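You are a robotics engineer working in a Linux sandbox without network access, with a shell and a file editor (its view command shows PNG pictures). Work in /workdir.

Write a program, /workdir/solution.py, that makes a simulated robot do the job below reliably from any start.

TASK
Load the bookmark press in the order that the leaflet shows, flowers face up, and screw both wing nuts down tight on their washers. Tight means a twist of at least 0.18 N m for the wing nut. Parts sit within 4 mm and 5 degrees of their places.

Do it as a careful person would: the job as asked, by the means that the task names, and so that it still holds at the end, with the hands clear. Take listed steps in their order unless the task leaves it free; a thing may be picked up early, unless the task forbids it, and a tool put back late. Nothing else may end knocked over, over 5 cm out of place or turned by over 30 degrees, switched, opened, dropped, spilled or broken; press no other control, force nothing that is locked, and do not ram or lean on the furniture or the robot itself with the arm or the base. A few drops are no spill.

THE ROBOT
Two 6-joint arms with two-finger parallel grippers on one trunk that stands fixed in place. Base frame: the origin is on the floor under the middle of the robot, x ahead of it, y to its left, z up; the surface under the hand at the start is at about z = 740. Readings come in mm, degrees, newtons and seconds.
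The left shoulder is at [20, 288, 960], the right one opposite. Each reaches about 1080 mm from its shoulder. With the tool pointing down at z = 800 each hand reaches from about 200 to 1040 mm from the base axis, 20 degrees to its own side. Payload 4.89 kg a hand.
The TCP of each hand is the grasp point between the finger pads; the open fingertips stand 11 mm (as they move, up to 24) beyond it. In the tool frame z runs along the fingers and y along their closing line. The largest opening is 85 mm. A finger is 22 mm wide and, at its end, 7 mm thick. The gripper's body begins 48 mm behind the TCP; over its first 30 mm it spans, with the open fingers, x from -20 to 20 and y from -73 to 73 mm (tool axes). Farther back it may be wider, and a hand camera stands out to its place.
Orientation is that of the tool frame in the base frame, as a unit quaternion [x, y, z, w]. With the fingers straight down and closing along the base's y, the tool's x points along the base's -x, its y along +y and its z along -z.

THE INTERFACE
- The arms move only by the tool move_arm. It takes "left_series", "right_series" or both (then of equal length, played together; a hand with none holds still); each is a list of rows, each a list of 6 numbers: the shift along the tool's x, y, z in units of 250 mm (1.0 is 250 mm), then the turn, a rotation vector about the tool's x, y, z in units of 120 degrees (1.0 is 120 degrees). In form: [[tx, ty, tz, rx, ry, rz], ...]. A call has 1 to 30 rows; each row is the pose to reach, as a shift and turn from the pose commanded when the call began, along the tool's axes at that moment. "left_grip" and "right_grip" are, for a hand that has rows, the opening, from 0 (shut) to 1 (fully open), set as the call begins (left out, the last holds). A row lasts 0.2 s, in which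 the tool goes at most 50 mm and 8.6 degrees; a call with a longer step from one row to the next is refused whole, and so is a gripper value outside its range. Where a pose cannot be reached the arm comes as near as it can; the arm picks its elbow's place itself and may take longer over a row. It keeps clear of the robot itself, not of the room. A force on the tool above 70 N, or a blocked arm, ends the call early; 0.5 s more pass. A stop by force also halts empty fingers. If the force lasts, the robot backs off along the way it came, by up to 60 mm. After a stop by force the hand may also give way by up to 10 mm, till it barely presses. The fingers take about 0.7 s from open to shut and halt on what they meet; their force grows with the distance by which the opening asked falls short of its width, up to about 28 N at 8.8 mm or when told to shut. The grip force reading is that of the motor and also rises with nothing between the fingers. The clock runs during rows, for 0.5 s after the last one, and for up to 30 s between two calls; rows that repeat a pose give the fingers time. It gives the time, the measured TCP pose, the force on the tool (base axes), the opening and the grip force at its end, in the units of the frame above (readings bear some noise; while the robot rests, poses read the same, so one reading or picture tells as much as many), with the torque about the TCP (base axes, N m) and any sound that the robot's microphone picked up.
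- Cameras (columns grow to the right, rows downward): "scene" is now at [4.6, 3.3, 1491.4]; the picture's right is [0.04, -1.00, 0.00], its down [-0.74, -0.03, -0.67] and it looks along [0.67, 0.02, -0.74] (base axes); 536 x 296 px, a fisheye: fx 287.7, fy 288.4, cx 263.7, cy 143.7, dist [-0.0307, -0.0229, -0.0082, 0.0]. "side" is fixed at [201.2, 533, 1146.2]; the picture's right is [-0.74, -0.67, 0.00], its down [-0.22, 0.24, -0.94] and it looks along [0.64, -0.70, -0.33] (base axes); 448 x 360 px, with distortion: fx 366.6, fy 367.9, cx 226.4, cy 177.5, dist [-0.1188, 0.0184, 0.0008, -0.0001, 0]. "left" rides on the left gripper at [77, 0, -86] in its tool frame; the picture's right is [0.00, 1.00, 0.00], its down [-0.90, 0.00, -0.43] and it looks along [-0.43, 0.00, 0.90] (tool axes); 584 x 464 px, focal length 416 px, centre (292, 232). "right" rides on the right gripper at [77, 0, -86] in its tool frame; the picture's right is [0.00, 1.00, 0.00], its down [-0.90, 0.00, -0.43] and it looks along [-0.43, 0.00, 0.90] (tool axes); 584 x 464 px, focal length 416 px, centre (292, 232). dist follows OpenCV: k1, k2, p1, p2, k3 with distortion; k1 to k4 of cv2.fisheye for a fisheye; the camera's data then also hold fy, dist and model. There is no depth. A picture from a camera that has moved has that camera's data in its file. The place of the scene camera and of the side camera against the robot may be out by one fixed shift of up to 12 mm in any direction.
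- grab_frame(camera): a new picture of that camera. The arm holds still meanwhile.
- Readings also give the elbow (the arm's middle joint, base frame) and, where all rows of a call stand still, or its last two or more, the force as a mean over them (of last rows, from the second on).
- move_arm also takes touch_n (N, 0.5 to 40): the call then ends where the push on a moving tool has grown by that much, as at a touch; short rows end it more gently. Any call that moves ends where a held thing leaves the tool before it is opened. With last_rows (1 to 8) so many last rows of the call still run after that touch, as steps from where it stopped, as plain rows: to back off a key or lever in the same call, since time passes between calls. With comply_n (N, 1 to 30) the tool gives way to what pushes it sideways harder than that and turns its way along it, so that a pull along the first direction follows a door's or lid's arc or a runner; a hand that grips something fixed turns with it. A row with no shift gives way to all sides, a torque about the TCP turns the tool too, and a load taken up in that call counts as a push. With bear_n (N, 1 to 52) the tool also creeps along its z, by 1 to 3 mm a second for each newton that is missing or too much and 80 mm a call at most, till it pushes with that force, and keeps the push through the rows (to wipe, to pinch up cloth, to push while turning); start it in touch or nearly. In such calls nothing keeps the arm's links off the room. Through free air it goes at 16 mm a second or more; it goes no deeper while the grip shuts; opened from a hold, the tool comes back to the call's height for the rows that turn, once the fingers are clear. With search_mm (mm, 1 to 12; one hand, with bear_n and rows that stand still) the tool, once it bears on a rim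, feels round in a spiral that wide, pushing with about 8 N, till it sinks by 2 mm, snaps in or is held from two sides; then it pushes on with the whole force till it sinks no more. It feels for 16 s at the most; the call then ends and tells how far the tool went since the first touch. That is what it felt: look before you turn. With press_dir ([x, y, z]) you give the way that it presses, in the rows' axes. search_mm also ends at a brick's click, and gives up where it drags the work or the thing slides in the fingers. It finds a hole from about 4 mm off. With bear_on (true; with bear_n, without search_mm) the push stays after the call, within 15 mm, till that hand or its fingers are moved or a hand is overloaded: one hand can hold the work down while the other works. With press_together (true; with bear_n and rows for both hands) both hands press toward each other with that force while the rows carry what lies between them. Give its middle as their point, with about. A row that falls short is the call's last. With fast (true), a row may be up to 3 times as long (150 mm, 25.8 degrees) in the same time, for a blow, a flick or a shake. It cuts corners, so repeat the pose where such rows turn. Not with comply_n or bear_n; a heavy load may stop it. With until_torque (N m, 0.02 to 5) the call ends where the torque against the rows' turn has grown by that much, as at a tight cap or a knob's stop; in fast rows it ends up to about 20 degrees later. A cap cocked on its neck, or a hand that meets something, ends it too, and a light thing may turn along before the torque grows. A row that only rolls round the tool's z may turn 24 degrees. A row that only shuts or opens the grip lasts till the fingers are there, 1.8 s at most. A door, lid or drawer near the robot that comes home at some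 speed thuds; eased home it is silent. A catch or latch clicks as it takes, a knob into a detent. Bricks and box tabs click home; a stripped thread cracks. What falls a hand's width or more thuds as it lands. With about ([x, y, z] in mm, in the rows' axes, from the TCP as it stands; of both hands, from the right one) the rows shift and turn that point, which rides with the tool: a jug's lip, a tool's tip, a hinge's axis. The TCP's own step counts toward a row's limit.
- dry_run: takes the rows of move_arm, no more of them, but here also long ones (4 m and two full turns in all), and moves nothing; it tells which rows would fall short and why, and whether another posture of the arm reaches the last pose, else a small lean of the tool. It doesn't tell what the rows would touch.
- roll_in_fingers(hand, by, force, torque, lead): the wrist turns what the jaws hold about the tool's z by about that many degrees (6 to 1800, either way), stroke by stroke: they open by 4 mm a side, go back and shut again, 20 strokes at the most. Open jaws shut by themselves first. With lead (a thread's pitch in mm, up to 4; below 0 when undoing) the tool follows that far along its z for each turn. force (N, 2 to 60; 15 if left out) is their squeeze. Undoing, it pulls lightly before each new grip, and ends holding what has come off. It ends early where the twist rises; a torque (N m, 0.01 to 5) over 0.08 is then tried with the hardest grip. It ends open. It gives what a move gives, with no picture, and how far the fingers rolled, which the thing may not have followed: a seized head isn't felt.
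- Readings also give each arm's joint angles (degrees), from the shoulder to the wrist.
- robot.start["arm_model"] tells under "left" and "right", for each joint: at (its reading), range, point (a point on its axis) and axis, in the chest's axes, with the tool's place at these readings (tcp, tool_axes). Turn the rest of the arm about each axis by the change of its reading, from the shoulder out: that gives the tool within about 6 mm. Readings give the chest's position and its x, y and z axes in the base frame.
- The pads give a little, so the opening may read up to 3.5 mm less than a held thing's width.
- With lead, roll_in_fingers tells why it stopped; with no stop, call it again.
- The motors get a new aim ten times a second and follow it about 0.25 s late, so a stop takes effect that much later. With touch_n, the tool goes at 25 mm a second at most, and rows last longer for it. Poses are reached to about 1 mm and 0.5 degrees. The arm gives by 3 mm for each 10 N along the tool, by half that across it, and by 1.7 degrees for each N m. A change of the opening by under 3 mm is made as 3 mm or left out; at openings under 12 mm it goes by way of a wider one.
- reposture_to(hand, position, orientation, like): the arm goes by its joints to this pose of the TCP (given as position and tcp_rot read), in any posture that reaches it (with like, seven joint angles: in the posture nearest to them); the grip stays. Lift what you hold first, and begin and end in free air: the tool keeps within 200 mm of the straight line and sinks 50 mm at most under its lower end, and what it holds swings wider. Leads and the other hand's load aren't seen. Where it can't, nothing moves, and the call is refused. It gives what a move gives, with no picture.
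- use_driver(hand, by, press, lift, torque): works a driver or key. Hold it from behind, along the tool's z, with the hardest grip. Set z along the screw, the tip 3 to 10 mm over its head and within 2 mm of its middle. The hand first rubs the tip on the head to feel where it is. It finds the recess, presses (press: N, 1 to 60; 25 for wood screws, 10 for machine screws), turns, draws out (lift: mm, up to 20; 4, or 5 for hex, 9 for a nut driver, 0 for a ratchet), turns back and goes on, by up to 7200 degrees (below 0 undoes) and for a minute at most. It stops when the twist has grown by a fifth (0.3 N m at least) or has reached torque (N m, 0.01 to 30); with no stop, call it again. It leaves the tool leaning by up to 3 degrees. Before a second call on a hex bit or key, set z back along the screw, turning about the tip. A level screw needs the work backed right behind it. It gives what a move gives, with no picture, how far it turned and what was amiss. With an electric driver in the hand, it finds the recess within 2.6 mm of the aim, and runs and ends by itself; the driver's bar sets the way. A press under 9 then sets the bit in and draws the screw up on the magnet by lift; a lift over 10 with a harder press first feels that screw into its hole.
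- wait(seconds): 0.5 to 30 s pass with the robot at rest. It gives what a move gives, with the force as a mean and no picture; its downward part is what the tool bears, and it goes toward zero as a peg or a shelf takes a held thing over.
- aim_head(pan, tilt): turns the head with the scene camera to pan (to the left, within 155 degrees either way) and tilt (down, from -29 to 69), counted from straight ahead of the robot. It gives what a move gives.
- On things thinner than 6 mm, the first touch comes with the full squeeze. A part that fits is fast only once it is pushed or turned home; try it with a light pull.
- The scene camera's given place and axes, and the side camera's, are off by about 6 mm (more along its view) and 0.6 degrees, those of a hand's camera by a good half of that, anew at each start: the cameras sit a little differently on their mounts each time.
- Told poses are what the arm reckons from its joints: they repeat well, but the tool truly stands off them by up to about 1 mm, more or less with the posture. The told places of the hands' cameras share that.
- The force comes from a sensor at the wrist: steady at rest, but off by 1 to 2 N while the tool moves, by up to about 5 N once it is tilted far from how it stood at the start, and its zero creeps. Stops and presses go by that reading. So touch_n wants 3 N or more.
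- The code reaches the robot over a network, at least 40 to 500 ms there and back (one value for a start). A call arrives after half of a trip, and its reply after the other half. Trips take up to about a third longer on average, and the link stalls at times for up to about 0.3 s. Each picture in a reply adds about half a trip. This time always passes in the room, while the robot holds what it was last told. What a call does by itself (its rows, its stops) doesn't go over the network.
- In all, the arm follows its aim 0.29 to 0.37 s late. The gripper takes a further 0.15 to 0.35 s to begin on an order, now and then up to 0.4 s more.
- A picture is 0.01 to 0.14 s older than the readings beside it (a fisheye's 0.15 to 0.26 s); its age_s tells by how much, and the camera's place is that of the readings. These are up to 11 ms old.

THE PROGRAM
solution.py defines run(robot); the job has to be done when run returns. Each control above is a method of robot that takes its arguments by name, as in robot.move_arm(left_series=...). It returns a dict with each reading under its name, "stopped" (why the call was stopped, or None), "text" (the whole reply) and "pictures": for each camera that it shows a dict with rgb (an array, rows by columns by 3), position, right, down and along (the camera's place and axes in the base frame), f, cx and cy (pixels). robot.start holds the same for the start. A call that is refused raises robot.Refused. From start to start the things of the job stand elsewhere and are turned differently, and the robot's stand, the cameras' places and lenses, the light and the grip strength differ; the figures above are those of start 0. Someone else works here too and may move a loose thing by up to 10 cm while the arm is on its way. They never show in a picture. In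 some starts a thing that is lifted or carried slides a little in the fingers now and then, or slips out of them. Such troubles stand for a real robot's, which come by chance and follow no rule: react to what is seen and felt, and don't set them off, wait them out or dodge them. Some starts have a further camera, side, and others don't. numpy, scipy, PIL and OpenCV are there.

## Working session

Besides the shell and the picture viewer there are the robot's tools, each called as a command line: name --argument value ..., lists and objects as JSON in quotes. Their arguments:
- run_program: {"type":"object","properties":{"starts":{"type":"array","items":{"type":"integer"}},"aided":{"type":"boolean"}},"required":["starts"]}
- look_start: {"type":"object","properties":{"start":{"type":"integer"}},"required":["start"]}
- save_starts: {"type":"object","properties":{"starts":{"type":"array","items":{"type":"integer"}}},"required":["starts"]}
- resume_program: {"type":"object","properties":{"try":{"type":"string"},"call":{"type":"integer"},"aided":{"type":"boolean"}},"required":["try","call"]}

Start 0 reads:
time_s: 0.0
left_position: [606.8, 115.3, 1075.8]
left_tcp_rot: [0.0, 1.0, 0.0, 0.0]
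left_ft_force: [0.0, 0.0, 0.0]
left_torque: [0.0, 0.0, 0.0]
left_finger_gap: 85.1
left_grasp_force: 0.1
left_joint angles: [16.7, 16.8, 0.0, 80.4, 97.1, 89.9, 16.7]
left_elbow: [174.9, 378.0, 1366.9]
right_position: [617.0, -366.2, 1100.1]
right_tcp_rot: [-0.001, 1.0, -0.003, 0.001]
right_ft_force: [0.0, 0.0, 0.0]
right_torque: [0.0, 0.0, 0.0]
right_finger_gap: 85.1
right_grasp_force: 0.0
right_joint angles: [-8.2, 7.2, 0.0, 88.7, 96.0, 90.3, -8.3]
right_elbow: [113.0, -421.0, 1382.0]
chest position: [-0.1, 0.0, 960.0]
chest axes: [[1.0, -0.0004, 0.0], [0.0004, 1.0, 0.0], [0.0, 0.0, 1.0]]
head pan, tilt: [2.1, 48.1]
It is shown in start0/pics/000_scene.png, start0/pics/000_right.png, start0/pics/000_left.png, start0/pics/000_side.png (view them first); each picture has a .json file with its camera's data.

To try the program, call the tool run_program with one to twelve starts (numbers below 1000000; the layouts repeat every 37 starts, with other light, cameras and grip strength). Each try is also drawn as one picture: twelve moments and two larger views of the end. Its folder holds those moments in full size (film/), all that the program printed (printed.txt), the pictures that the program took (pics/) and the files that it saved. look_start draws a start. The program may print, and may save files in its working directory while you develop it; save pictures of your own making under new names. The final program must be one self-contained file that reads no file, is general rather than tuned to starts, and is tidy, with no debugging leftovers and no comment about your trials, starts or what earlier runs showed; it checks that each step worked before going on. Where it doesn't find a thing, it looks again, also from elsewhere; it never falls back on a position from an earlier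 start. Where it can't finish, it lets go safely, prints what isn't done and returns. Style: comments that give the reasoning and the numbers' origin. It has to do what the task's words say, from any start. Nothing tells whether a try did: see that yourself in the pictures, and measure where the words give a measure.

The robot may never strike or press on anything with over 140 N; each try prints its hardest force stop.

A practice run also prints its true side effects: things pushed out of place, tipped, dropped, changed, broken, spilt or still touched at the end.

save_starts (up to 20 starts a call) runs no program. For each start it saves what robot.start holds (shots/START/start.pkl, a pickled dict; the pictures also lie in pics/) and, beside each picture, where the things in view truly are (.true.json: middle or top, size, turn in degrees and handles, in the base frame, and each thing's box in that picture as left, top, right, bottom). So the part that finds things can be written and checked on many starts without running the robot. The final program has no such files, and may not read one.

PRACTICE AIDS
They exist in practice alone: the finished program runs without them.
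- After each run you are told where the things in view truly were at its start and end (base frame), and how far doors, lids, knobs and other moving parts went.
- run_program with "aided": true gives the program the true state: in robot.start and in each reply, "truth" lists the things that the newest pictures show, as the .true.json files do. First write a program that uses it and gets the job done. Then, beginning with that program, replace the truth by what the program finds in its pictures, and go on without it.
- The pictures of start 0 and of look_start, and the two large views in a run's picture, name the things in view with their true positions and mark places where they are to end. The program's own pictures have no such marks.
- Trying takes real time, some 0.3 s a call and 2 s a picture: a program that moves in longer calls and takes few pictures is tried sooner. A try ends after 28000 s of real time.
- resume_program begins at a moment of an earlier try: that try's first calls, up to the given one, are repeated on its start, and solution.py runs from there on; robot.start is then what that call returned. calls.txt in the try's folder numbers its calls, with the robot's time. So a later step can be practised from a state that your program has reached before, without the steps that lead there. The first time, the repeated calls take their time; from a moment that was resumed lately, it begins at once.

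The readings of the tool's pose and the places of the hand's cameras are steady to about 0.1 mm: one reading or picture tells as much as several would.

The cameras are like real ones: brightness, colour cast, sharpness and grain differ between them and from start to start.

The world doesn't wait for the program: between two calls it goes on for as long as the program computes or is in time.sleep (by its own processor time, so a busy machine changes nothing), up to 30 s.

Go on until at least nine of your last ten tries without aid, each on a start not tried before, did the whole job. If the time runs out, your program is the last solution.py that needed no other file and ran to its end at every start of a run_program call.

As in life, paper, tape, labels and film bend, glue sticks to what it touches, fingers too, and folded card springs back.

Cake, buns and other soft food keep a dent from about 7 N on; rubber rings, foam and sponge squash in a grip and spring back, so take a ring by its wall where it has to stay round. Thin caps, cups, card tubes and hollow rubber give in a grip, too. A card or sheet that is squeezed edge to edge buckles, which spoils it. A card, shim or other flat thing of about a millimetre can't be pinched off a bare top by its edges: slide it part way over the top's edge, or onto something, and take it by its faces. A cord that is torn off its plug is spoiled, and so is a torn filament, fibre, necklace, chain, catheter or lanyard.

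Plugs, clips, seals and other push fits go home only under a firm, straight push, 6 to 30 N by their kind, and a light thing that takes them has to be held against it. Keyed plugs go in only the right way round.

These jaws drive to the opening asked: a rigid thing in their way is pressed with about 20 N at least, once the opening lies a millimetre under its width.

```bash
cd /workdir; ls -laR . | head -60; nproc; free -g; python3 -c "import cv2, scipy, numpy; print(cv2.__version__, scipy.__version__, numpy.__version__)"
```

```text
.:
total 16
drwxr-xr-x  4 agent agent 4096 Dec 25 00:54 .
drwxr-xr-x 22 root  root  4096 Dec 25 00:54 ..
drwxr-xr-x  2 agent agent 4096 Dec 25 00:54 pics
drwxr-xr-x  3 agent agent 4096 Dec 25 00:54 start0

./pics:
total 8
drwxr-xr-x 2 agent agent 4096 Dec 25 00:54 .
drwxr-xr-x 4 agent agent 4096 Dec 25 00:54 ..

./start0:
total 12
drwxr-xr-x 3 agent agent 4096 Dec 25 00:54 .
drwxr-xr-x 4 agent agent 4096 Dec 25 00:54 ..
drwxr-xr-x 2 agent agent 4096 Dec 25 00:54 pics

./start0/pics:
total 1184
drwxr-xr-x 2 agent agent   4096 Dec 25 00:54 .
drwxr-xr-x 3 agent agent   4096 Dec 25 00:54 ..
-rw-r--r-- 1 agent agent    193 Jan  1  1970 000_left.json
-rw-r--r-- 1 agent agent 352534 Jan  1  1970 000_left.png
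-rw-r--r-- 1 agent agent    196 Jan  1  1970 000_right.json
-rw-r--r-- 1 agent agent 349618 Jan  1  1970 000_right.png
-rw-r--r-- 1 agent agent    266 Jan  1  1970 000_scene.json
-rw-r--r-- 1 agent agent 221897 Jan  1  1970 000_scene.png
-rw-r--r-- 1 agent agent    274 Jan  1  1970 000_side.json
-rw-r--r-- 1 agent agent 252587 Jan  1  1970 000_side.png
2
               total        used        free      shared  buff/cache   available
Mem:               3           0           3           0           0           3
Swap:              0           0           0
4.12.0 1.16.1 2.3.5
```

View /workdir/start0/pics/000_scene.png

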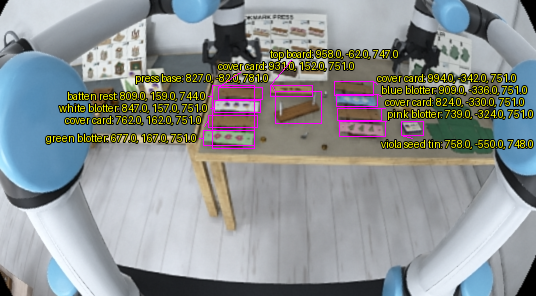

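View /workdir/start0/pics/000_right.png

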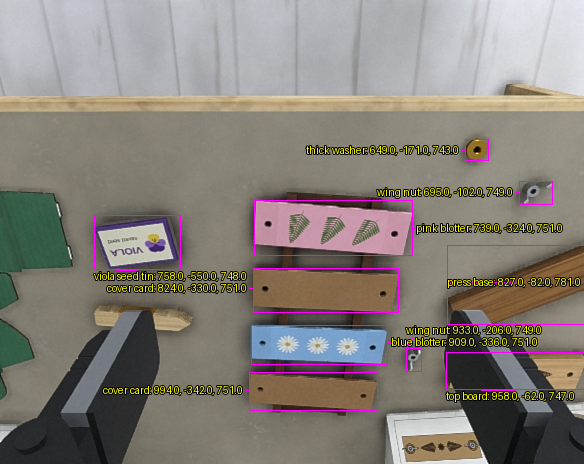

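View /workdir/start0/pics/000_left.png

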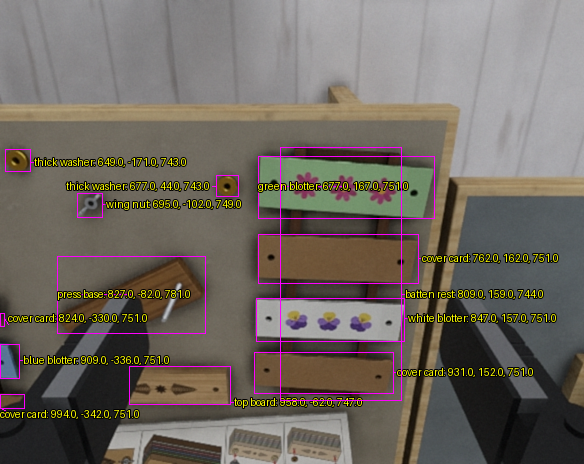

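View /workdir/start0/pics/000_side.png

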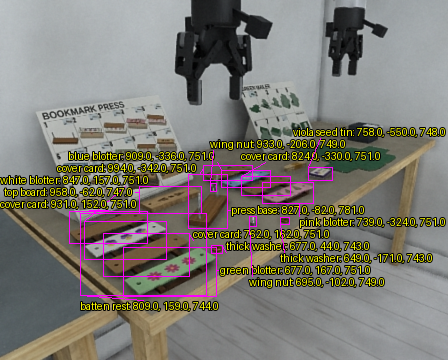

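save_starts --starts '[0,1,2,3,4,5,6,7,8,9,10,11,12,13,14,15,16,17,18,19]'

```text
shots/0: start.pkl, pics/000_scene.true.json, pics/000_right.true.json, pics/000_left.true.json, pics/000_side.true.json
shots/1: start.pkl, pics/000_scene.true.json, pics/000_right.true.json, pics/000_left.true.json, pics/000_side.true.json
shots/2: start.pkl, pics/000_scene.true.json, pics/000_right.true.json, pics/000_left.true.json, pics/000_side.true.json
shots/3: start.pkl, pics/000_scene.true.json, pics/000_right.true.json, pics/000_left.true.json, pics/000_side.true.json
shots/4: start.pkl, pics/000_scene.true.json, pics/000_right.true.json, pics/000_left.true.json, pics/000_side.true.json
shots/5: start.pkl, pics/000_scene.true.json, pics/000_right.true.json, pics/000_left.true.json, pics/000_side.true.json
shots/6: start.pkl, pics/000_scene.true.json, pics/000_right.true.json, pics/000_left.true.json, pics/000_side.true.json
shots/7: start.pkl, pics/000_scene.true.json, pics/000_right.true.json, pics/000_left.true.json, pics/000_side.true.json
shots/8: start.pkl, pics/000_scene.true.json, pics/000_right.true.json, pics/000_left.true.json, pics/000_side.true.json
shots/9: start.pkl, pics/000_scene.true.json, pics/000_right.true.json, pics/000_left.true.json, pics/000_side.true.json
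shots/10: start.pkl, pics/000_scene.true.json, pics/000_right.true.json, pics/000_left.true.json, pics/000_side.true.json
shots/11: start.pkl, pics/000_scene.true.json, pics/000_right.true.json, pics/000_left.true.json, pics/000_side.true.json
shots/12: start.pkl, pics/000_scene.true.json, pics/000_right.true.json, pics/000_left.true.json, pics/000_side.true.json
shots/13: start.pkl, pics/000_scene.true.json, pics/000_right.true.json, pics/000_left.true.json, pics/000_side.true.json
shots/14: start.pkl, pics/000_scene.true.json, pics/000_right.true.json, pics/000_left.true.json, pics/000_side.true.json
shots/15: start.pkl, pics/000_scene.true.json, pics/000_right.true.json, pics/000_left.true.json, pics/000_side.true.json
shots/16: start.pkl, pics/000_scene.true.json, pics/000_right.true.json, pics/000_left.true.json, pics/000_side.true.json
shots/17: start.pkl, pics/000_scene.true.json, pics/000_right.true.json, pics/000_left.true.json, pics/000_side.true.json
shots/18: start.pkl, pics/000_scene.true.json, pics/000_right.true.json, pics/000_left.true.json, pics/000_side.true.json
shots/19: start.pkl, pics/000_scene.true.json, pics/000_right.true.json, pics/000_left.true.json, pics/000_side.true.json
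```

```bash
cd /workdir; cat start0/pics/*.json; ls -R shots | head -40
```

```text
{"position": [529.1, 114.9, 1162.3], "right": [0.0011, 1.0, -0.0007], "down": [0.9034, -0.0008, 0.429], "along": [0.429, -0.0011, -0.9034], "f": 415.5, "cx": 292.0, "cy": 232.0, "age_s": 0.118}{"position": [539.5, -366.1, 1185.8], "right": [-0.0009, 1.0, -0.0048], "down": [0.9018, 0.0028, 0.4322], "along": [0.4322, -0.0039, -0.9018], "f": 415.5, "cx": 292.0, "cy": 232.0, "age_s": 0.128}{"position": [4.6, 3.3, 1491.4], "right": [0.0358, -0.9994, 0.0], "down": [-0.7437, -0.0266, -0.668], "along": [0.6676, 0.0239, -0.7442], "f": 287.7, "cx": 263.7, "cy": 143.7, "fy": 288.4, "dist": [-0.0307, -0.0229, -0.0082, 0.0], "model": "fisheye", "age_s": 0.235}{"position": [201.2, 533.0, 1146.2], "right": [-0.738, -0.6748, 0.0], "down": [-0.2221, 0.243, -0.9443], "along": [0.6371, -0.6969, -0.3292], "f": 366.6, "cx": 226.4, "cy": 177.5, "fy": 367.9, "dist": [-0.1188, 0.0184, 0.0008, -0.0001, 0], "model": "radial", "age_s": 0.121}shots:
0
1
10
11
12
13
14
15
16
17
18
19
2
3
4
5
6
7
8
9

shots/0:
pics
start.pkl

shots/0/pics:
000_left.json
000_left.png
000_left.true.json
000_right.json
000_right.png
000_right.true.json
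000_scene.json
000_scene.png
000_scene.true.json
000_side.json
000_side.png
000_side.true.json
```

save_starts --starts '[20,21,22,23,24,25,26,27,28,29,30,31,32,33,34,35,36]'

```text
shots/20: start.pkl, pics/000_scene.true.json, pics/000_right.true.json, pics/000_left.true.json, pics/000_side.true.json
shots/21: start.pkl, pics/000_scene.true.json, pics/000_right.true.json, pics/000_left.true.json, pics/000_side.true.json
shots/22: start.pkl, pics/000_scene.true.json, pics/000_right.true.json, pics/000_left.true.json, pics/000_side.true.json
shots/23: start.pkl, pics/000_scene.true.json, pics/000_right.true.json, pics/000_left.true.json, pics/000_side.true.json
shots/24: start.pkl, pics/000_scene.true.json, pics/000_right.true.json, pics/000_left.true.json, pics/000_side.true.json
shots/25: start.pkl, pics/000_scene.true.json, pics/000_right.true.json, pics/000_left.true.json, pics/000_side.true.json
shots/26: start.pkl, pics/000_scene.true.json, pics/000_right.true.json, pics/000_left.true.json, pics/000_side.true.json
shots/27: start.pkl, pics/000_scene.true.json, pics/000_right.true.json, pics/000_left.true.json, pics/000_side.true.json
shots/28: start.pkl, pics/000_scene.true.json, pics/000_right.true.json, pics/000_left.true.json, pics/000_side.true.json
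shots/29: start.pkl, pics/000_scene.true.json, pics/000_right.true.json, pics/000_left.true.json, pics/000_side.true.json
shots/30: start.pkl, pics/000_scene.true.json, pics/000_right.true.json, pics/000_left.true.json, pics/000_side.true.json
shots/31: start.pkl, pics/000_scene.true.json, pics/000_right.true.json, pics/000_left.true.json, pics/000_side.true.json
shots/32: start.pkl, pics/000_scene.true.json, pics/000_right.true.json, pics/000_left.true.json, pics/000_side.true.json
shots/33: start.pkl, pics/000_scene.true.json, pics/000_right.true.json, pics/000_left.true.json, pics/000_side.true.json
shots/34: start.pkl, pics/000_scene.true.json, pics/000_right.true.json, pics/000_left.true.json, pics/000_side.true.json
shots/35: start.pkl, pics/000_scene.true.json, pics/000_right.true.json, pics/000_left.true.json, pics/000_side.true.json
shots/36: start.pkl, pics/000_scene.true.json, pics/000_right.true.json, pics/000_left.true.json, pics/000_side.true.json
```

```bash
cd /workdir; python3 -c "
import json
for c in ['scene','left','right']:
    d=json.load(open(f'shots/0/pics/000_{c}.true.json'))
    print(c)
    for x in (d if isinstance(d,list) else d.items()): print('  ',x)
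import pickle
s=pickle.load(open('shots/0/start.pkl','rb'))
for k,v in s.items():
    if k!='pictures': print(k,':',v)
print({k:{a:b for a,b in v.items() if a!='rgb'} for k,v in s['pictures'].items()})
"
```

```text
scene
   ('time_s', 0.0)
   ('things', [{'name': 'press base', 'centre': [827.0, -82.0, 781.0], 'size': [176.0, 54.0, 81.0], 'yaw': -63.0, 'tilt': 0, 'foot_top_z': [740.0, 821.0], 'box': [275, 91, 321, 123]}, {'name': 'white blotter', 'centre': [847.0, 157.0, 751.0], 'size': [176.0, 54.0, 4.0], 'yaw': -92.0, 'tilt': 0, 'foot_top_z': [749.0, 753.0], 'box': [214, 100, 260, 112]}, {'name': 'cover card', 'centre': [931.0, 152.0, 751.0], 'size': [176.0, 54.0, 4.0], 'yaw': -94.0, 'tilt': 0, 'foot_top_z': [749.0, 753.0], 'box': [218, 87, 262, 99]}, {'name': 'pink blotter', 'centre': [739.0, -324.0, 751.0], 'size': [176.0, 54.0, 4.0], 'yaw': -95.0, 'tilt': 0, 'foot_top_z': [749.0, 753.0], 'box': [339, 121, 385, 136]}, {'name': 'cover card', 'centre': [824.0, -330.0, 751.0], 'size': [176.0, 54.0, 4.0], 'yaw': -93.0, 'tilt': 0, 'foot_top_z': [749.0, 753.0], 'box': [337, 108, 381, 120]}, {'name': 'blue blotter', 'centre': [909.0, -336.0, 751.0], 'size': [176.0, 54.0, 4.0], 'yaw': -93.0, 'tilt': 0, 'foot_top_z': [749.0, 753.0], 'box': [336, 94, 377, 106]}, {'name': 'cover card', 'centre': [994.0, -342.0, 751.0], 'size': [176.0, 54.0, 4.0], 'yaw': -95.0, 'tilt': 0, 'foot_top_z': [749.0, 753.0], 'box': [334, 81, 373, 95]}, {'name': 'green blotter', 'centre': [677.0, 167.0, 751.0], 'size': [176.0, 54.0, 4.0], 'yaw': -94.0, 'tilt': 0, 'foot_top_z': [749.0, 753.0], 'box': [203, 130, 254, 145]}, {'name': 'cover card', 'centre': [762.0, 162.0, 751.0], 'size': [176.0, 54.0, 4.0], 'yaw': -92.0, 'tilt': 0, 'foot_top_z': [749.0, 753.0], 'box': [208, 115, 257, 127]}, {'name': 'top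 board', 'centre': [958.0, -62.0, 747.0], 'size': [176.0, 54.0, 14.0], 'yaw': -91.0, 'tilt': 0, 'foot_top_z': [740.0, 754.0], 'box': [270, 85, 312, 96]}, {'name': 'thick washer', 'centre': [677.0, 44.0, 743.0], 'size': [22.0, 22.0, 6.0], 'yaw': 7.0, 'tilt': 0, 'foot_top_z': [740.0, 746.0]}, {'name': 'thick washer', 'centre': [649.0, -171.0, 743.0], 'size': [22.0, 22.0, 6.0], 'yaw': 60.0, 'tilt': 0, 'foot_top_z': [740.0, 746.0]}, {'name': 'wing nut', 'centre': [695.0, -102.0, 749.0], 'size': [37.0, 16.0, 18.0], 'yaw': -49.0, 'tilt': 0, 'foot_top_z': [740.0, 758.0]}, {'name': 'wing nut', 'centre': [933.0, -206.0, 749.0], 'size': [37.0, 16.0, 18.0], 'yaw': 165.0, 'tilt': 0, 'foot_top_z': [740.0, 758.0]}, {'name': 'batten rest', 'centre': [809.0, 159.0, 744.0], 'size': [108.0, 340.0, 9.0], 'yaw': -93.0, 'tilt': 0, 'foot_top_z': [740.0, 749.0], 'box': [212, 85, 254, 148]}, {'name': 'viola seed tin', 'centre': [758.0, -550.0, 748.0], 'size': [85.0, 55.0, 17.0], 'yaw': -82.0, 'tilt': 0, 'foot_top_z': [740.0, 757.0], 'box': [401, 121, 423, 135]}])
left
   ('time_s', 0.0)
   ('things', [{'name': 'press base', 'centre': [827.0, -82.0, 781.0], 'size': [176.0, 54.0, 81.0], 'yaw': -63.0, 'tilt': 0, 'foot_top_z': [740.0, 821.0], 'box': [57, 256, 205, 333]}, {'name': 'white blotter', 'centre': [847.0, 157.0, 751.0], 'size': [176.0, 54.0, 4.0], 'yaw': -92.0, 'tilt': 0, 'foot_top_z': [749.0, 753.0], 'box': [256, 298, 404, 341]}, {'name': 'cover card', 'centre': [931.0, 152.0, 751.0], 'size': [176.0, 54.0, 4.0], 'yaw': -94.0, 'tilt': 0, 'foot_top_z': [749.0, 753.0], 'box': [254, 352, 393, 393]}, {'name': 'pink blotter', 'centre': [739.0, -324.0, 751.0], 'size': [176.0, 54.0, 4.0], 'yaw': -95.0, 'tilt': 0, 'foot_top_z': [749.0, 753.0]}, {'name': 'cover card', 'centre': [824.0, -330.0, 751.0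], 'size': [176.0, 54.0, 4.0], 'yaw': -93.0, 'tilt': 0, 'foot_top_z': [749.0, 753.0], 'box': [0, 313, 4, 326]}, {'name': 'blue blotter', 'centre': [909.0, -336.0, 751.0], 'size': [176.0, 54.0, 4.0], 'yaw': -93.0, 'tilt': 0, 'foot_top_z': [749.0, 753.0], 'box': [0, 344, 19, 378]}, {'name': 'cover card', 'centre': [994.0, -342.0, 751.0], 'size': [176.0, 54.0, 4.0], 'yaw': -95.0, 'tilt': 0, 'foot_top_z': [749.0, 753.0], 'box': [0, 394, 24, 408]}, {'name': 'green blotter', 'centre': [677.0, 167.0, 751.0], 'size': [176.0, 54.0, 4.0], 'yaw': -94.0, 'tilt': 0, 'foot_top_z': [749.0, 753.0], 'box': [258, 156, 434, 218]}, {'name': 'cover card', 'centre': [762.0, 162.0, 751.0], 'size': [176.0, 54.0, 4.0], 'yaw': -92.0, 'tilt': 0, 'foot_top_z': [749.0, 753.0], 'box': [258, 234, 418, 283]}, {'name': 'top board', 'centre': [958.0, -62.0, 747.0], 'size': [176.0, 54.0, 14.0], 'yaw': -91.0, 'tilt': 0, 'foot_top_z': [740.0, 754.0], 'box': [129, 366, 230, 404]}, {'name': 'thick washer', 'centre': [677.0, 44.0, 743.0], 'size': [22.0, 22.0, 6.0], 'yaw': 7.0, 'tilt': 0, 'foot_top_z': [740.0, 746.0], 'box': [216, 175, 238, 196]}, {'name': 'thick washer', 'centre': [649.0, -171.0, 743.0], 'size': [22.0, 22.0, 6.0], 'yaw': 60.0, 'tilt': 0, 'foot_top_z': [740.0, 746.0], 'box': [5, 149, 30, 171]}, {'name': 'wing nut', 'centre': [695.0, -102.0, 749.0], 'size': [37.0, 16.0, 18.0], 'yaw': -49.0, 'tilt': 0, 'foot_top_z': [740.0, 758.0], 'box': [77, 193, 102, 217]}, {'name': 'wing nut', 'centre': [933.0, -206.0, 749.0], 'size': [37.0, 16.0, 18.0], 'yaw': 165.0, 'tilt': 0, 'foot_top_z': [740.0, 758.0]}, {'name': 'batten rest', 'centre': [809.0, 159.0, 744.0], 'size': [108.0, 340.0, 9.0], 'yaw': -93.0, 'tilt': 0, 'foot_top_z': [740.0, 749.0], 'box': [280, 147, 401, 400]}, {'name': 'viola seed tin', 'centre':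 [758.0, -550.0, 748.0], 'size': [85.0, 55.0, 17.0], 'yaw': -82.0, 'tilt': 0, 'foot_top_z': [740.0, 757.0]}])
right
   ('time_s', 0.0)
   ('things', [{'name': 'press base', 'centre': [827.0, -82.0, 781.0], 'size': [176.0, 54.0, 81.0], 'yaw': -63.0, 'tilt': 0, 'foot_top_z': [740.0, 821.0], 'box': [447, 245, 584, 324]}, {'name': 'white blotter', 'centre': [847.0, 157.0, 751.0], 'size': [176.0, 54.0, 4.0], 'yaw': -92.0, 'tilt': 0, 'foot_top_z': [749.0, 753.0]}, {'name': 'cover card', 'centre': [931.0, 152.0, 751.0], 'size': [176.0, 54.0, 4.0], 'yaw': -94.0, 'tilt': 0, 'foot_top_z': [749.0, 753.0]}, {'name': 'pink blotter', 'centre': [739.0, -324.0, 751.0], 'size': [176.0, 54.0, 4.0], 'yaw': -95.0, 'tilt': 0, 'foot_top_z': [749.0, 753.0], 'box': [254, 200, 412, 255]}, {'name': 'cover card', 'centre': [824.0, -330.0, 751.0], 'size': [176.0, 54.0, 4.0], 'yaw': -93.0, 'tilt': 0, 'foot_top_z': [749.0, 753.0], 'box': [253, 268, 398, 312]}, {'name': 'blue blotter', 'centre': [909.0, -336.0, 751.0], 'size': [176.0, 54.0, 4.0], 'yaw': -93.0, 'tilt': 0, 'foot_top_z': [749.0, 753.0], 'box': [251, 325, 387, 364]}, {'name': 'cover card', 'centre': [994.0, -342.0, 751.0], 'size': [176.0, 54.0, 4.0], 'yaw': -95.0, 'tilt': 0, 'foot_top_z': [749.0, 753.0], 'box': [249, 372, 377, 410]}, {'name': 'green blotter', 'centre': [677.0, 167.0, 751.0], 'size': [176.0, 54.0, 4.0], 'yaw': -94.0, 'tilt': 0, 'foot_top_z': [749.0, 753.0]}, {'name': 'cover card', 'centre': [762.0, 162.0, 751.0], 'size': [176.0, 54.0, 4.0], 'yaw': -92.0, 'tilt': 0, 'foot_top_z': [749.0, 753.0]}, {'name': 'top board', 'centre': [958.0, -62.0, 747.0], 'size': [176.0, 54.0, 14.0], 'yaw': -91.0, 'tilt': 0, 'foot_top_z': [740.0, 754.0], 'box': [446, 352, 584, 389]}, {'name': 'thick washer', 'centre': [677.0, 44.0, 743.0], 'size':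 [22.0, 22.0, 6.0], 'yaw': 7.0, 'tilt': 0, 'foot_top_z': [740.0, 746.0]}, {'name': 'thick washer', 'centre': [649.0, -171.0, 743.0], 'size': [22.0, 22.0, 6.0], 'yaw': 60.0, 'tilt': 0, 'foot_top_z': [740.0, 746.0], 'box': [465, 139, 488, 160]}, {'name': 'wing nut', 'centre': [695.0, -102.0, 749.0], 'size': [37.0, 16.0, 18.0], 'yaw': -49.0, 'tilt': 0, 'foot_top_z': [740.0, 758.0], 'box': [519, 181, 552, 204]}, {'name': 'wing nut', 'centre': [933.0, -206.0, 749.0], 'size': [37.0, 16.0, 18.0], 'yaw': 165.0, 'tilt': 0, 'foot_top_z': [740.0, 758.0], 'box': [406, 348, 421, 371]}, {'name': 'batten rest', 'centre': [809.0, 159.0, 744.0], 'size': [108.0, 340.0, 9.0], 'yaw': -93.0, 'tilt': 0, 'foot_top_z': [740.0, 749.0]}, {'name': 'viola seed tin', 'centre': [758.0, -550.0, 748.0], 'size': [85.0, 55.0, 17.0], 'yaw': -82.0, 'tilt': 0, 'foot_top_z': [740.0, 757.0], 'box': [94, 215, 180, 269]}])
stopped : None
text : time_s: 0.0
left_position: [606.8, 115.3, 1075.8]
left_tcp_rot: [0.0, 1.0, 0.0, 0.0]
left_ft_force: [0.0, 0.0, 0.0]
left_torque: [0.0, 0.0, 0.0]
left_finger_gap: 85.1
left_grasp_force: 0.1
left_joint angles: [16.7, 16.8, 0.0, 80.4, 97.1, 89.9, 16.7]
left_elbow: [174.9, 378.0, 1366.9]
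right_position: [617.0, -366.2, 1100.1]
right_tcp_rot: [-0.001, 1.0, -0.003, 0.001]
right_ft_force: [0.0, 0.0, 0.0]
right_torque: [0.0, 0.0, 0.0]
right_finger_gap: 85.1
right_grasp_force: 0.0
right_joint angles: [-8.2, 7.2, 0.0, 88.7, 96.0, 90.3, -8.3]
right_elbow: [113.0, -421.0, 1382.0]
chest position: [-0.1, 0.0, 960.0]
chest axes: [[1.0, -0.0004, 0.0], [0.0004, 1.0, 0.0], [0.0, 0.0, 1.0]]
head pan, tilt: [2.1, 48.1]
time_s : 0.0
left_position : [606.8, 115.3, 1075.8]
left_tcp_rot : [0.0, 1.0, 0.0, 0.0]
left_ft_force : [0.0, 0.0, 0.0]
left_torque : [0.0, 0.0, 0.0]
left_finger_gap : 85.1
left_grasp_force : 0.1
left_joint angles : [16.7, 16.8, 0.0, 80.4, 97.1, 89.9, 16.7]
left_elbow : [174.9, 378.0, 1366.9]
right_position : [617.0, -366.2, 1100.1]
right_tcp_rot : [-0.001, 1.0, -0.003, 0.001]
right_ft_force : [0.0, 0.0, 0.0]
right_torque : [0.0, 0.0, 0.0]
right_finger_gap : 85.1
right_grasp_force : 0.0
right_joint angles : [-8.2, 7.2, 0.0, 88.7, 96.0, 90.3, -8.3]
right_elbow : [113.0, -421.0, 1382.0]
chest position : [-0.1, 0.0, 960.0]
chest axes : [[1.0, -0.0004, 0.0], [0.0004, 1.0, 0.0], [0.0, 0.0, 1.0]]
head pan, tilt : [2.1, 48.1]
arm_model : {'left': {'at': [16.75, 16.75, 0.0, 80.42, 97.15, 89.94, 16.72], 'range': [[-170.0, 170.0], [-95.0, 112.0], [0.0, 0.0], [2.0, 164.0], [-66.0, 273.0], [-170.0, 170.0], [-175.0, 175.0]], 'point': [[60.0, 420.0, 0.0], [20.2, 287.9, 0.0], [20.2, 287.9, 0.0], [175.3, 378.0, 407.0], [547.7, 265.9, 358.0], [511.1, 144.3, 358.0], [606.8, 115.4, 258.0]], 'axis': [[0.0, 0.0, -1.0], [0.2881, 0.9576, 0.0], [0.0, 0.0, 0.0], [0.2881, 0.9576, 0.0], [-0.2881, -0.9576, 0.0], [0.9576, -0.2881, -0.0004], [0.0007, 0.0008, 1.0]], 'slides': [False, False, False, False, False, False, False], 'tcp': [606.7, 115.3, 115.9], 'tool_axes': [[-1.0, 0.0004, 0.0007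], [0.0004, 1.0, -0.0008], [-0.0007, -0.0008, -1.0]]}, 'right': {'at': [-8.18, 7.18, 0.0, 88.65, 96.01, 90.25, -8.28], 'range': [[-170.0, 170.0], [-95.0, 112.0], [0.0, 0.0], [2.0, 164.0], [-66.0, 273.0], [-170.0, 170.0], [-175.0, 175.0]], 'point': [[60.0, -420.0, 0.0], [79.6, -283.4, 0.0], [79.6, -283.4, 0.0], [113.6, -420.6, 421.7], [499.6, -476.2, 381.8], [517.7, -350.4, 381.8], [616.9, -365.2, 282.1]], 'axis': [[0.0, 0.0, 1.0], [0.1424, 0.9898, 0.0], [0.0, 0.0, 0.0], [0.1424, 0.9898, 0.0], [-0.1424, -0.9898, 0.0], [-0.9898, 0.1424, -0.0031], [0.0025, -0.0048, -1.0]], 'slides': [False, False, False, False, False, False, False], 'tcp': [617.3, -365.9, 140.1], 'tool_axes': [[-1.0, -0.0017, -0.0024], [-0.0017, 1.0, -0.0048], [0.0025, -0.0048, -1.0]]}}
{'scene': {'position': array([   4.6,    3.3, 1491.4]), 'right': array([ 0.0358, -0.9994,  0.    ]), 'down': array([-0.7437, -0.0266, -0.668 ]), 'along': array([ 0.6676,  0.0239, -0.7442]), 'f': 287.7, 'cx': 263.7, 'cy': 143.7, 'fy': 288.4, 'dist': array([-0.0307, -0.0229, -0.0082,  0.    ]), 'model': 'fisheye', 'age_s': 0.235}, 'right': {'position': array([ 539.5, -366.1, 1185.8]), 'right': array([-9.0e-04,  1.0e+00, -4.8e-03]), 'down': array([0.9018, 0.0028, 0.4322]), 'along': array([ 0.4322, -0.0039, -0.9018]), 'f': 415.5, 'cx': 292.0, 'cy': 232.0, 'age_s': 0.128}, 'left': {'position': array([ 529.1,  114.9, 1162.3]), 'right': array([ 1.1e-03,  1.0e+00, -7.0e-04]), 'down': array([ 9.034e-01, -8.000e-04,  4.290e-01]), 'along': array([ 0.429 , -0.0011, -0.9034]), 'f': 415.5, 'cx': 292.0, 'cy': 232.0, 'age_s': 0.118}, 'side': {'position': array([ 201.2,  533. , 1146.2]), 'right': array([-0.738 , -0.6748,  0.    ]), 'down': array([-0.2221,  0.243 , -0.9443]), 'along': array([ 0.6371, -0.6969, -0.3292]), 'f': 366.6, 'cx': 226.4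, 'cy': 177.5, 'fy': 367.9, 'dist': array([-1.188e-01,  1.840e-02,  8.000e-04, -1.000e-04,  0.000e+00]), 'model': 'radial', 'age_s': 0.121}}
```

```bash
cd /workdir; mkdir -p dev tmp; cat > dev/tab.py <<'E'
import json,pickle,numpy as np
for s in range(37):
    th={}
    for c in ['scene','left','right','side']:
        try: d=json.load(open(f'shots/{s}/pics/000_{c}.true.json'))
        except: continue
        for x in d['things']: th[(x['name'],tuple(x['centre']))]=x
    st=pickle.load(open(f'shots/{s}/start.pkl','rb'))
    print('==',s,st['left_position'],st['right_position'],list(st['pictures']), st['chest position'],st['head pan, tilt'])
    if s<6:
      for k in sorted(th): x=th[k]; print('   ',x['name'],x['centre'],x['size'],x['yaw'],x['tilt'])
    else:
      print('   ',[ (x['name'],x['centre'],x['size'],x['yaw']) for k,x in sorted(th.items()) if x['name'] in('press base',)], sorted(set(k[0] for k in th)-{'press base','cover card','top board','thick washer','wing nut','batten rest'}))
E
python3 dev/tab.py
```

```text
== 0 [606.8, 115.3, 1075.8] [617.0, -366.2, 1100.1] ['scene', 'right', 'left', 'side'] [-0.1, 0.0, 960.0] [2.1, 48.1]
    batten rest [809.0, 159.0, 744.0] [108.0, 340.0, 9.0] -93.0 0
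    blue blotter [909.0, -336.0, 751.0] [176.0, 54.0, 4.0] -93.0 0
    cover card [762.0, 162.0, 751.0] [176.0, 54.0, 4.0] -92.0 0
    cover card [824.0, -330.0, 751.0] [176.0, 54.0, 4.0] -93.0 0
    cover card [931.0, 152.0, 751.0] [176.0, 54.0, 4.0] -94.0 0
    cover card [994.0, -342.0, 751.0] [176.0, 54.0, 4.0] -95.0 0
    green blotter [677.0, 167.0, 751.0] [176.0, 54.0, 4.0] -94.0 0
    pink blotter [739.0, -324.0, 751.0] [176.0, 54.0, 4.0] -95.0 0
    press base [827.0, -82.0, 781.0] [176.0, 54.0, 81.0] -63.0 0
    thick washer [649.0, -171.0, 743.0] [22.0, 22.0, 6.0] 60.0 0
    thick washer [677.0, 44.0, 743.0] [22.0, 22.0, 6.0] 7.0 0
    top board [958.0, -62.0, 747.0] [176.0, 54.0, 14.0] -91.0 0
    viola seed tin [758.0, -550.0, 748.0] [85.0, 55.0, 17.0] -82.0 0
    white blotter [847.0, 157.0, 751.0] [176.0, 54.0, 4.0] -92.0 0
    wing nut [695.0, -102.0, 749.0] [37.0, 16.0, 18.0] -49.0 0
    wing nut [933.0, -206.0, 749.0] [37.0, 16.0, 18.0] 165.0 0
== 1 [556.5, 66.9, 1029.0] [625.6, -418.3, 1049.1] ['scene', 'right', 'left', 'side'] [-0.0, 0.0, 960.0] [-14.8, 23.6]
    batten rest [819.0, -388.0, 744.0] [108.0, 340.0, 9.0] -109.0 0
    blue blotter [855.0, -400.0, 751.0] [176.0, 54.0, 4.0] -108.0 0
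    cover card [775.0, -372.0, 751.0] [176.0, 54.0, 4.0] -108.0 0
    cover card [813.0, 105.0, 751.0] [176.0, 54.0, 4.0] -88.0 0
    cover card [935.0, -428.0, 751.0] [176.0, 54.0, 4.0] -110.0 0
    cover card [983.0, 109.0, 751.0] [176.0, 54.0, 4.0] -90.0 0
    green blotter [728.0, 103.0, 751.0] [176.0, 54.0, 4.0] -90.0 0
    pink blotter [694.0, -345.0, 751.0] [176.0, 54.0, 4.0] -110.0 0
    press base [801.0, -132.0, 781.0] [176.0, 54.0, 81.0] -83.0 0
    thick washer [710.0, -214.0, 743.0] [22.0, 22.0, 6.0] -152.0 0
    thick washer [732.0, -85.0, 743.0] [22.0, 22.0, 6.0] -167.0 0
    top board [946.0, -121.0, 747.0] [176.0, 54.0, 14.0] -92.0 0
    viola seed tin [758.0, -600.0, 748.0] [85.0, 55.0, 17.0] -82.0 0
    white blotter [898.0, 107.0, 751.0] [176.0, 54.0, 4.0] -88.0 0
    wing nut [653.0, -50.0, 749.0] [37.0, 16.0, 18.0] -109.0 0
    wing nut [653.0, 6.0, 749.0] [37.0, 16.0, 18.0] 75.0 0
== 2 [557.8, 52.3, 1043.3] [612.3, -404.6, 1002.0] ['scene', 'right', 'left', 'side'] [-0.1, -0.1, 960.1] [-14.7, 46.3]
    batten rest [817.0, -398.0, 744.0] [108.0, 340.0, 9.0] -92.0 0
    blue blotter [854.0, -399.0, 751.0] [176.0, 54.0, 4.0] -91.0 0
    cover card [768.0, 97.0, 751.0] [176.0, 54.0, 4.0] -93.0 0
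    cover card [769.0, -396.0, 751.0] [176.0, 54.0, 4.0] -91.0 0
    cover card [937.0, 86.0, 751.0] [176.0, 54.0, 4.0] -95.0 0
    cover card [939.0, -402.0, 751.0] [176.0, 54.0, 4.0] -93.0 0
    green blotter [683.0, 103.0, 751.0] [176.0, 54.0, 4.0] -95.0 0
    pink blotter [684.0, -393.0, 751.0] [176.0, 54.0, 4.0] -93.0 0
    press base [822.0, -124.0, 781.0] [176.0, 54.0, 81.0] -86.0 0
    thick washer [711.0, -245.0, 743.0] [22.0, 22.0, 6.0] -86.0 0
    thick washer [734.0, -60.0, 743.0] [22.0, 22.0, 6.0] -5.0 0
    top board [951.0, -151.0, 747.0] [176.0, 54.0, 14.0] -81.0 0
    viola seed tin [758.0, -600.0, 748.0] [85.0, 55.0, 17.0] -82.0 0
    white blotter [853.0, 92.0, 751.0] [176.0, 54.0, 4.0] -93.0 0
    wing nut [666.0, -158.0, 749.0] [37.0, 16.0, 18.0] -94.0 0
    wing nut [747.0, -116.0, 749.0] [37.0, 16.0, 18.0] 113.0 0
== 3 [555.3, 74.9, 1089.9] [542.1, -424.3, 1049.9] ['scene', 'right', 'left', 'side'] [-0.1, 0.0, 959.9] [-33.7, 51.9]
    batten rest [834.0, -427.0, 744.0] [108.0, 340.0, 9.0] -86.0 0
    blue blotter [871.0, -425.0, 751.0] [176.0, 54.0, 4.0] -85.0 0
    cover card [785.0, 74.0, 751.0] [176.0, 54.0, 4.0] -90.0 0
    cover card [786.0, -430.0, 751.0] [176.0, 54.0, 4.0] -85.0 0
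    cover card [955.0, 73.0, 751.0] [176.0, 54.0, 4.0] -92.0 0
    cover card [956.0, -420.0, 751.0] [176.0, 54.0, 4.0] -87.0 0
    green blotter [700.0, 75.0, 751.0] [176.0, 54.0, 4.0] -92.0 0
    pink blotter [702.0, -436.0, 751.0] [176.0, 54.0, 4.0] -87.0 0
    press base [850.0, -207.0, 781.0] [176.0, 54.0, 81.0] -95.0 0
    thick washer [781.0, -286.0, 743.0] [22.0, 22.0, 6.0] -177.0 0
    thick washer [788.0, -179.0, 743.0] [22.0, 22.0, 6.0] 91.0 0
    top board [941.0, -184.0, 747.0] [176.0, 54.0, 14.0] -84.0 0
    viola seed tin [758.0, -650.0, 748.0] [85.0, 55.0, 17.0] -82.0 0
    white blotter [870.0, 73.0, 751.0] [176.0, 54.0, 4.0] -90.0 0
    wing nut [722.0, -149.0, 749.0] [37.0, 16.0, 18.0] 118.0 0
    wing nut [995.0, -64.0, 749.0] [37.0, 16.0, 18.0] 0.0 0
== 4 [547.1, 121.0, 1025.6] [535.9, -403.0, 1080.7] ['scene', 'right', 'left', 'side'] [0.1, 0.0, 960.1] [-15.3, 47.4]
    batten rest [876.0, 158.0, 744.0] [108.0, 340.0, 9.0] -83.0 0
    blue blotter [880.0, -347.0, 751.0] [176.0, 54.0, 4.0] -79.0 0
    cover card [796.0, -363.0, 751.0] [176.0, 54.0, 4.0] -79.0 0
    cover card [829.0, 153.0, 751.0] [176.0, 54.0, 4.0] -82.0 0
    cover card [964.0, -332.0, 751.0] [176.0, 54.0, 4.0] -81.0 0
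    cover card [998.0, 172.0, 751.0] [176.0, 54.0, 4.0] -84.0 0
    green blotter [744.0, 143.0, 751.0] [176.0, 54.0, 4.0] -84.0 0
    pink blotter [713.0, -378.0, 751.0] [176.0, 54.0, 4.0] -81.0 0
    press base [894.0, -89.0, 781.0] [176.0, 54.0, 81.0] -89.0 0
    thick washer [679.0, 44.0, 743.0] [22.0, 22.0, 6.0] -170.0 0
    thick washer [892.0, -210.0, 743.0] [22.0, 22.0, 6.0] 52.0 0
    top board [1020.0, -128.0, 747.0] [176.0, 54.0, 14.0] -89.0 0
    white blotter [913.0, 163.0, 751.0] [176.0, 54.0, 4.0] -82.0 0
    wing nut [699.0, -12.0, 749.0] [37.0, 16.0, 18.0] -46.0 0
    wing nut [795.0, -45.0, 749.0] [37.0, 16.0, 18.0] 121.0 0
== 5 [557.3, 60.3, 1090.7] [597.8, -524.6, 1057.9] ['scene', 'right', 'left', 'side'] [0.2, 0.0, 959.9] [-20.5, 53.3]
    batten rest [803.0, -398.0, 744.0] [108.0, 340.0, 9.0] -88.0 0
    blue blotter [841.0, -396.0, 751.0] [176.0, 54.0, 4.0] -87.0 0
    cover card [756.0, -400.0, 751.0] [176.0, 54.0, 4.0] -87.0 0
    cover card [758.0, 105.0, 751.0] [176.0, 54.0, 4.0] -89.0 0
    cover card [926.0, -393.0, 751.0] [176.0, 54.0, 4.0] -89.0 0
    cover card [928.0, 105.0, 751.0] [176.0, 54.0, 4.0] -91.0 0
    green blotter [673.0, 105.0, 751.0] [176.0, 54.0, 4.0] -91.0 0
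    pink blotter [671.0, -403.0, 751.0] [176.0, 54.0, 4.0] -89.0 0
    press base [832.0, -97.0, 781.0] [176.0, 54.0, 81.0] -74.0 0
    thick washer [642.0, -115.0, 743.0] [22.0, 22.0, 6.0] -20.0 0
    thick washer [753.0, -163.0, 743.0] [22.0, 22.0, 6.0] -2.0 0
    top board [961.0, -114.0, 747.0] [176.0, 54.0, 14.0] -91.0 0
    viola seed tin [758.0, -600.0, 748.0] [85.0, 55.0, 17.0] -82.0 0
    white blotter [843.0, 105.0, 751.0] [176.0, 54.0, 4.0] -89.0 0
    wing nut [638.0, -50.0, 749.0] [37.0, 16.0, 18.0] -103.0 0
    wing nut [713.0, -118.0, 749.0] [37.0, 16.0, 18.0] 77.0 0
== 6 [552.1, 93.0, 1098.8] [634.2, -397.8, 1106.7] ['scene', 'right', 'left', 'side'] [0.1, -0.0, 959.9] [12.7, 47.9]
    [('press base', [827.0, -91.0, 781.0], [176.0, 54.0, 81.0], 88.0)] ['blue blotter', 'green blotter', 'pink blotter', 'viola seed tin', 'white blotter']
== 7 [560.1, -26.9, 1020.0] [511.1, -453.8, 1078.7] ['scene', 'right', 'left', 'side'] [-0.0, -0.1, 960.0] [-30.2, 23.5]
    [('press base', [864.0, -233.0, 781.0], [176.0, 54.0, 81.0], -93.0)] ['blue blotter', 'green blotter', 'pink blotter', 'white blotter']
== 8 [559.7, 27.7, 1080.4] [575.9, -553.0, 1022.3] ['scene', 'right', 'left', 'side'] [-0.1, 0.1, 960.0] [-31.4, 21.8]
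    [('press base', [847.0, -143.0, 781.0], [176.0, 54.0, 81.0], -84.0)] ['blue blotter', 'green blotter', 'pink blotter', 'viola seed tin', 'white blotter']
== 9 [558.7, 44.6, 1024.5] [647.7, -462.8, 1081.3] ['scene', 'right', 'left', 'side'] [-0.0, -0.1, 960.2] [-4.5, 46.9]
    [('press base', [819.0, -96.0, 781.0], [176.0, 54.0, 81.0], -70.0)] ['blue blotter', 'green blotter', 'pink blotter', 'viola seed tin', 'white blotter']
== 10 [547.7, 119.0, 1046.9] [626.6, -433.2, 1051.3] ['scene', 'right', 'left', 'side'] [0.1, 0.1, 959.9] [-10.9, 43.7]
    [('press base', [831.0, -109.0, 781.0], [176.0, 54.0, 81.0], -92.0)] ['blue blotter', 'green blotter', 'pink blotter', 'viola seed tin', 'white blotter']
== 11 [643.8, 62.0, 1005.5] [634.0, -426.7, 1095.5] ['scene', 'right', 'left', 'side'] [0.1, -0.1, 959.9] [-1.0, 23.9]
    [('press base', [794.0, -158.0, 781.0], [176.0, 54.0, 81.0], -92.0)] ['blue blotter', 'green blotter', 'pink blotter', 'white blotter']
== 12 [652.3, 169.4, 1022.5] [629.1, -401.4, 1095.1] ['scene', 'right', 'left', 'side'] [0.2, -0.1, 959.9] [0.4, 58.3]
    [('press base', [823.0, -89.0, 781.0], [176.0, 54.0, 81.0], -83.0)] ['blue blotter', 'green blotter', 'pink blotter', 'viola seed tin', 'white blotter']
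== 13 [560.1, 21.9, 1077.4] [490.5, -431.9, 1043.4] ['scene', 'right', 'left', 'side'] [0.1, -0.1, 960.0] [9.6, 52.4]
    [('press base', [807.0, -122.0, 781.0], [176.0, 54.0, 81.0], -66.0)] ['blue blotter', 'green blotter', 'pink blotter', 'viola seed tin', 'white blotter']
== 14 [545.9, 127.2, 1096.9] [445.2, -398.0, 1018.4] ['scene', 'right', 'left', 'side'] [0.1, -0.0, 960.0] [-10.9, 42.6]
    [('press base', [786.0, -87.0, 781.0], [176.0, 54.0, 81.0], -44.0)] ['blue blotter', 'green blotter', 'pink blotter', 'white blotter']
== 15 [636.8, 122.4, 1007.5] [493.7, -425.3, 1081.0] ['scene', 'right', 'left', 'side'] [0.1, -0.1, 959.9] [-4.8, 42.4]
    [('press base', [852.0, -150.0, 781.0], [176.0, 54.0, 81.0], -90.0)] ['blue blotter', 'green blotter', 'pink blotter', 'white blotter']
== 16 [549.4, 110.0, 998.2] [513.3, -376.6, 997.8] ['scene', 'right', 'left', 'side'] [0.0, 0.1, 960.1] [-4.5, 42.9]
    [('press base', [789.0, -100.0, 781.0], [176.0, 54.0, 81.0], -88.0)] ['blue blotter', 'green blotter', 'pink blotter', 'white blotter']
== 17 [555.0, 76.5, 1046.4] [591.4, -365.9, 1048.9] ['scene', 'right', 'left', 'side'] [-0.2, -0.0, 959.9] [16.5, 62.0]
    [('press base', [840.0, -115.0, 781.0], [176.0, 54.0, 81.0], -93.0)] ['blue blotter', 'green blotter', 'pink blotter', 'viola seed tin', 'white blotter']
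== 18 [535.9, 163.6, 1083.3] [628.6, -384.0, 1030.2] ['scene', 'right', 'left', 'side'] [0.1, 0.0, 960.0] [-9.2, 43.6]
    [('press base', [665.0, -60.0, 781.0], [176.0, 54.0, 81.0], -88.0)] ['blue blotter', 'green blotter', 'pink blotter', 'viola seed tin', 'white blotter']
== 19 [553.3, 91.4, 999.6] [670.6, -432.3, 1013.6] ['scene', 'right', 'left', 'side'] [0.1, -0.1, 960.1] [-2.6, 45.4]
    [('press base', [769.0, -82.0, 781.0], [176.0, 54.0, 81.0], -3.0)] ['blue blotter', 'green blotter', 'pink blotter', 'viola seed tin', 'white blotter']
== 20 [559.6, 34.3, 1043.2] [484.9, -399.7, 1030.2] ['scene', 'right', 'left', 'side'] [-0.2, -0.1, 960.0] [-9.3, 42.1]
    [('press base', [833.0, -122.0, 781.0], [176.0, 54.0, 81.0], -101.0)] ['blue blotter', 'green blotter', 'pink blotter', 'viola seed tin', 'white blotter']
== 21 [555.9, 73.3, 1105.2] [512.1, -402.7, 1098.1] ['scene', 'right', 'left', 'side'] [0.1, 0.0, 960.1] [-10.4, 47.6]
    [('press base', [840.0, -94.0, 781.0], [176.0, 54.0, 81.0], -86.0)] ['blue blotter', 'green blotter', 'pink blotter', 'white blotter']
== 22 [559.6, 40.4, 1089.6] [575.6, -494.7, 1042.9] ['scene', 'right', 'left', 'side'] [0.1, 0.0, 960.0] [-13.1, 45.1]
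    [('press base', [849.0, -142.0, 781.0], [176.0, 54.0, 81.0], -81.0)] ['blue blotter', 'green blotter', 'green mailer left inner wall', 'pink blotter', 'viola seed tin', 'white blotter']
== 23 [674.7, 158.1, 1006.6] [514.2, -406.2, 1075.3] ['scene', 'right', 'left', 'side'] [-0.1, 0.1, 960.0] [-33.6, 56.4]
    [('press base', [835.0, -114.0, 781.0], [176.0, 54.0, 81.0], -109.0)] ['blue blotter', 'green blotter', 'pink blotter', 'white blotter']
== 24 [555.4, 75.2, 1071.1] [610.3, -363.8, 1098.7] ['scene', 'right', 'left', 'side'] [0.1, -0.0, 960.1] [-8.8, 43.8]
    [('press base', [825.0, -66.0, 781.0], [176.0, 54.0, 81.0], -92.0)] ['blue blotter', 'green blotter', 'pink blotter', 'white blotter']
== 25 [474.0, 5.9, 1105.9] [578.8, -541.3, 1028.7] ['scene', 'right', 'left', 'side'] [-0.1, -0.1, 959.9] [-12.6, 42.2]
    [('press base', [838.0, -199.0, 781.0], [176.0, 54.0, 81.0], -93.0)] ['blue blotter', 'green blotter', 'pink blotter', 'viola seed tin', 'white blotter']
== 26 [545.3, 129.9, 1086.9] [637.7, -395.0, 1098.7] ['scene', 'right', 'left', 'side'] [0.1, -0.2, 959.9] [5.5, 53.5]
    [('press base', [838.0, -72.0, 781.0], [176.0, 54.0, 81.0], -99.0)] ['blue blotter', 'green blotter', 'pink blotter', 'viola seed tin', 'white blotter']
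== 27 [551.2, 98.5, 1099.7] [559.8, -533.0, 1103.7] ['scene', 'right', 'left', 'side'] [-0.1, -0.0, 959.9] [-27.1, 51.3]
    [('press base', [843.0, -104.0, 781.0], [176.0, 54.0, 81.0], 101.0)] ['blue blotter', 'green blotter', 'pink blotter', 'viola seed tin', 'white blotter']
== 28 [584.9, 141.6, 1083.4] [546.9, -314.5, 1092.7] ['scene', 'right', 'left', 'side'] [0.0, 0.1, 960.1] [-13.9, 46.0]
    [('press base', [833.0, -98.0, 781.0], [176.0, 54.0, 81.0], -89.0)] ['blue blotter', 'green blotter', 'pink blotter', 'white blotter']
== 29 [555.1, 77.8, 1072.7] [502.7, -389.1, 1054.3] ['scene', 'right', 'left', 'side'] [-0.0, 0.2, 959.9] [-10.0, 44.9]
    [('press base', [885.0, -78.0, 781.0], [176.0, 54.0, 81.0], -103.0)] ['blue blotter', 'green blotter', 'pink blotter', 'white blotter']
== 30 [472.6, 36.4, 1103.0] [624.3, -434.5, 1020.5] ['scene', 'right', 'left', 'side'] [-0.1, -0.1, 960.0] [-6.0, 41.6]
    [('press base', [804.0, -130.0, 781.0], [176.0, 54.0, 81.0], -97.0)] ['blue blotter', 'green blotter', 'pink blotter', 'viola seed tin', 'white blotter']
== 31 [560.3, 15.1, 1093.7] [470.1, -430.8, 1055.8] ['scene', 'right', 'left', 'side'] [-0.0, 0.1, 960.0] [9.3, 22.4]
    [('press base', [768.0, -170.0, 781.0], [176.0, 54.0, 81.0], -3.0)] ['blue blotter', 'green blotter', 'pink blotter', 'white blotter']
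== 32 [560.9, 6.2, 1074.3] [476.9, -417.3, 1013.3] ['scene', 'right', 'left', 'side'] [-0.1, 0.0, 960.1] [-12.0, 45.8]
    [('press base', [848.0, -149.0, 781.0], [176.0, 54.0, 81.0], -83.0)] ['blue blotter', 'green blotter', 'pink blotter', 'white blotter']
== 33 [545.3, 131.0, 1059.8] [616.1, -470.3, 1079.4] ['scene', 'right', 'left', 'side'] [-0.1, 0.0, 960.0] [-12.2, 43.1]
    [('press base', [831.0, -112.0, 781.0], [176.0, 54.0, 81.0], -86.0)] ['blue blotter', 'green blotter', 'pink blotter', 'viola seed tin', 'white blotter']
== 34 [559.7, 24.4, 1058.2] [524.9, -338.9, 1103.8] ['scene', 'right', 'left', 'side'] [-0.0, 0.1, 960.0] [-11.2, 45.9]
    [('press base', [751.0, -80.0, 781.0], [176.0, 54.0, 81.0], 8.0)] ['blue blotter', 'green blotter', 'pink blotter', 'white blotter']
== 35 [559.6, 4.5, 1049.2] [452.9, -420.2, 1090.1] ['scene', 'right', 'left', 'side'] [-0.1, -0.1, 960.0] [-29.9, 23.1]
    [('press base', [854.0, -199.0, 781.0], [176.0, 54.0, 81.0], -100.0)] ['blue blotter', 'green blotter', 'pink blotter', 'white blotter']
== 36 [560.2, 18.8, 1028.7] [530.5, -475.9, 1047.7] ['scene', 'right', 'left', 'side'] [-0.1, -0.1, 959.9] [-20.3, 45.7]
    [('press base', [798.0, -190.0, 781.0], [176.0, 54.0, 81.0], -120.0)] ['blue blotter', 'green blotter', 'pink blotter', 'white blotter']
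```

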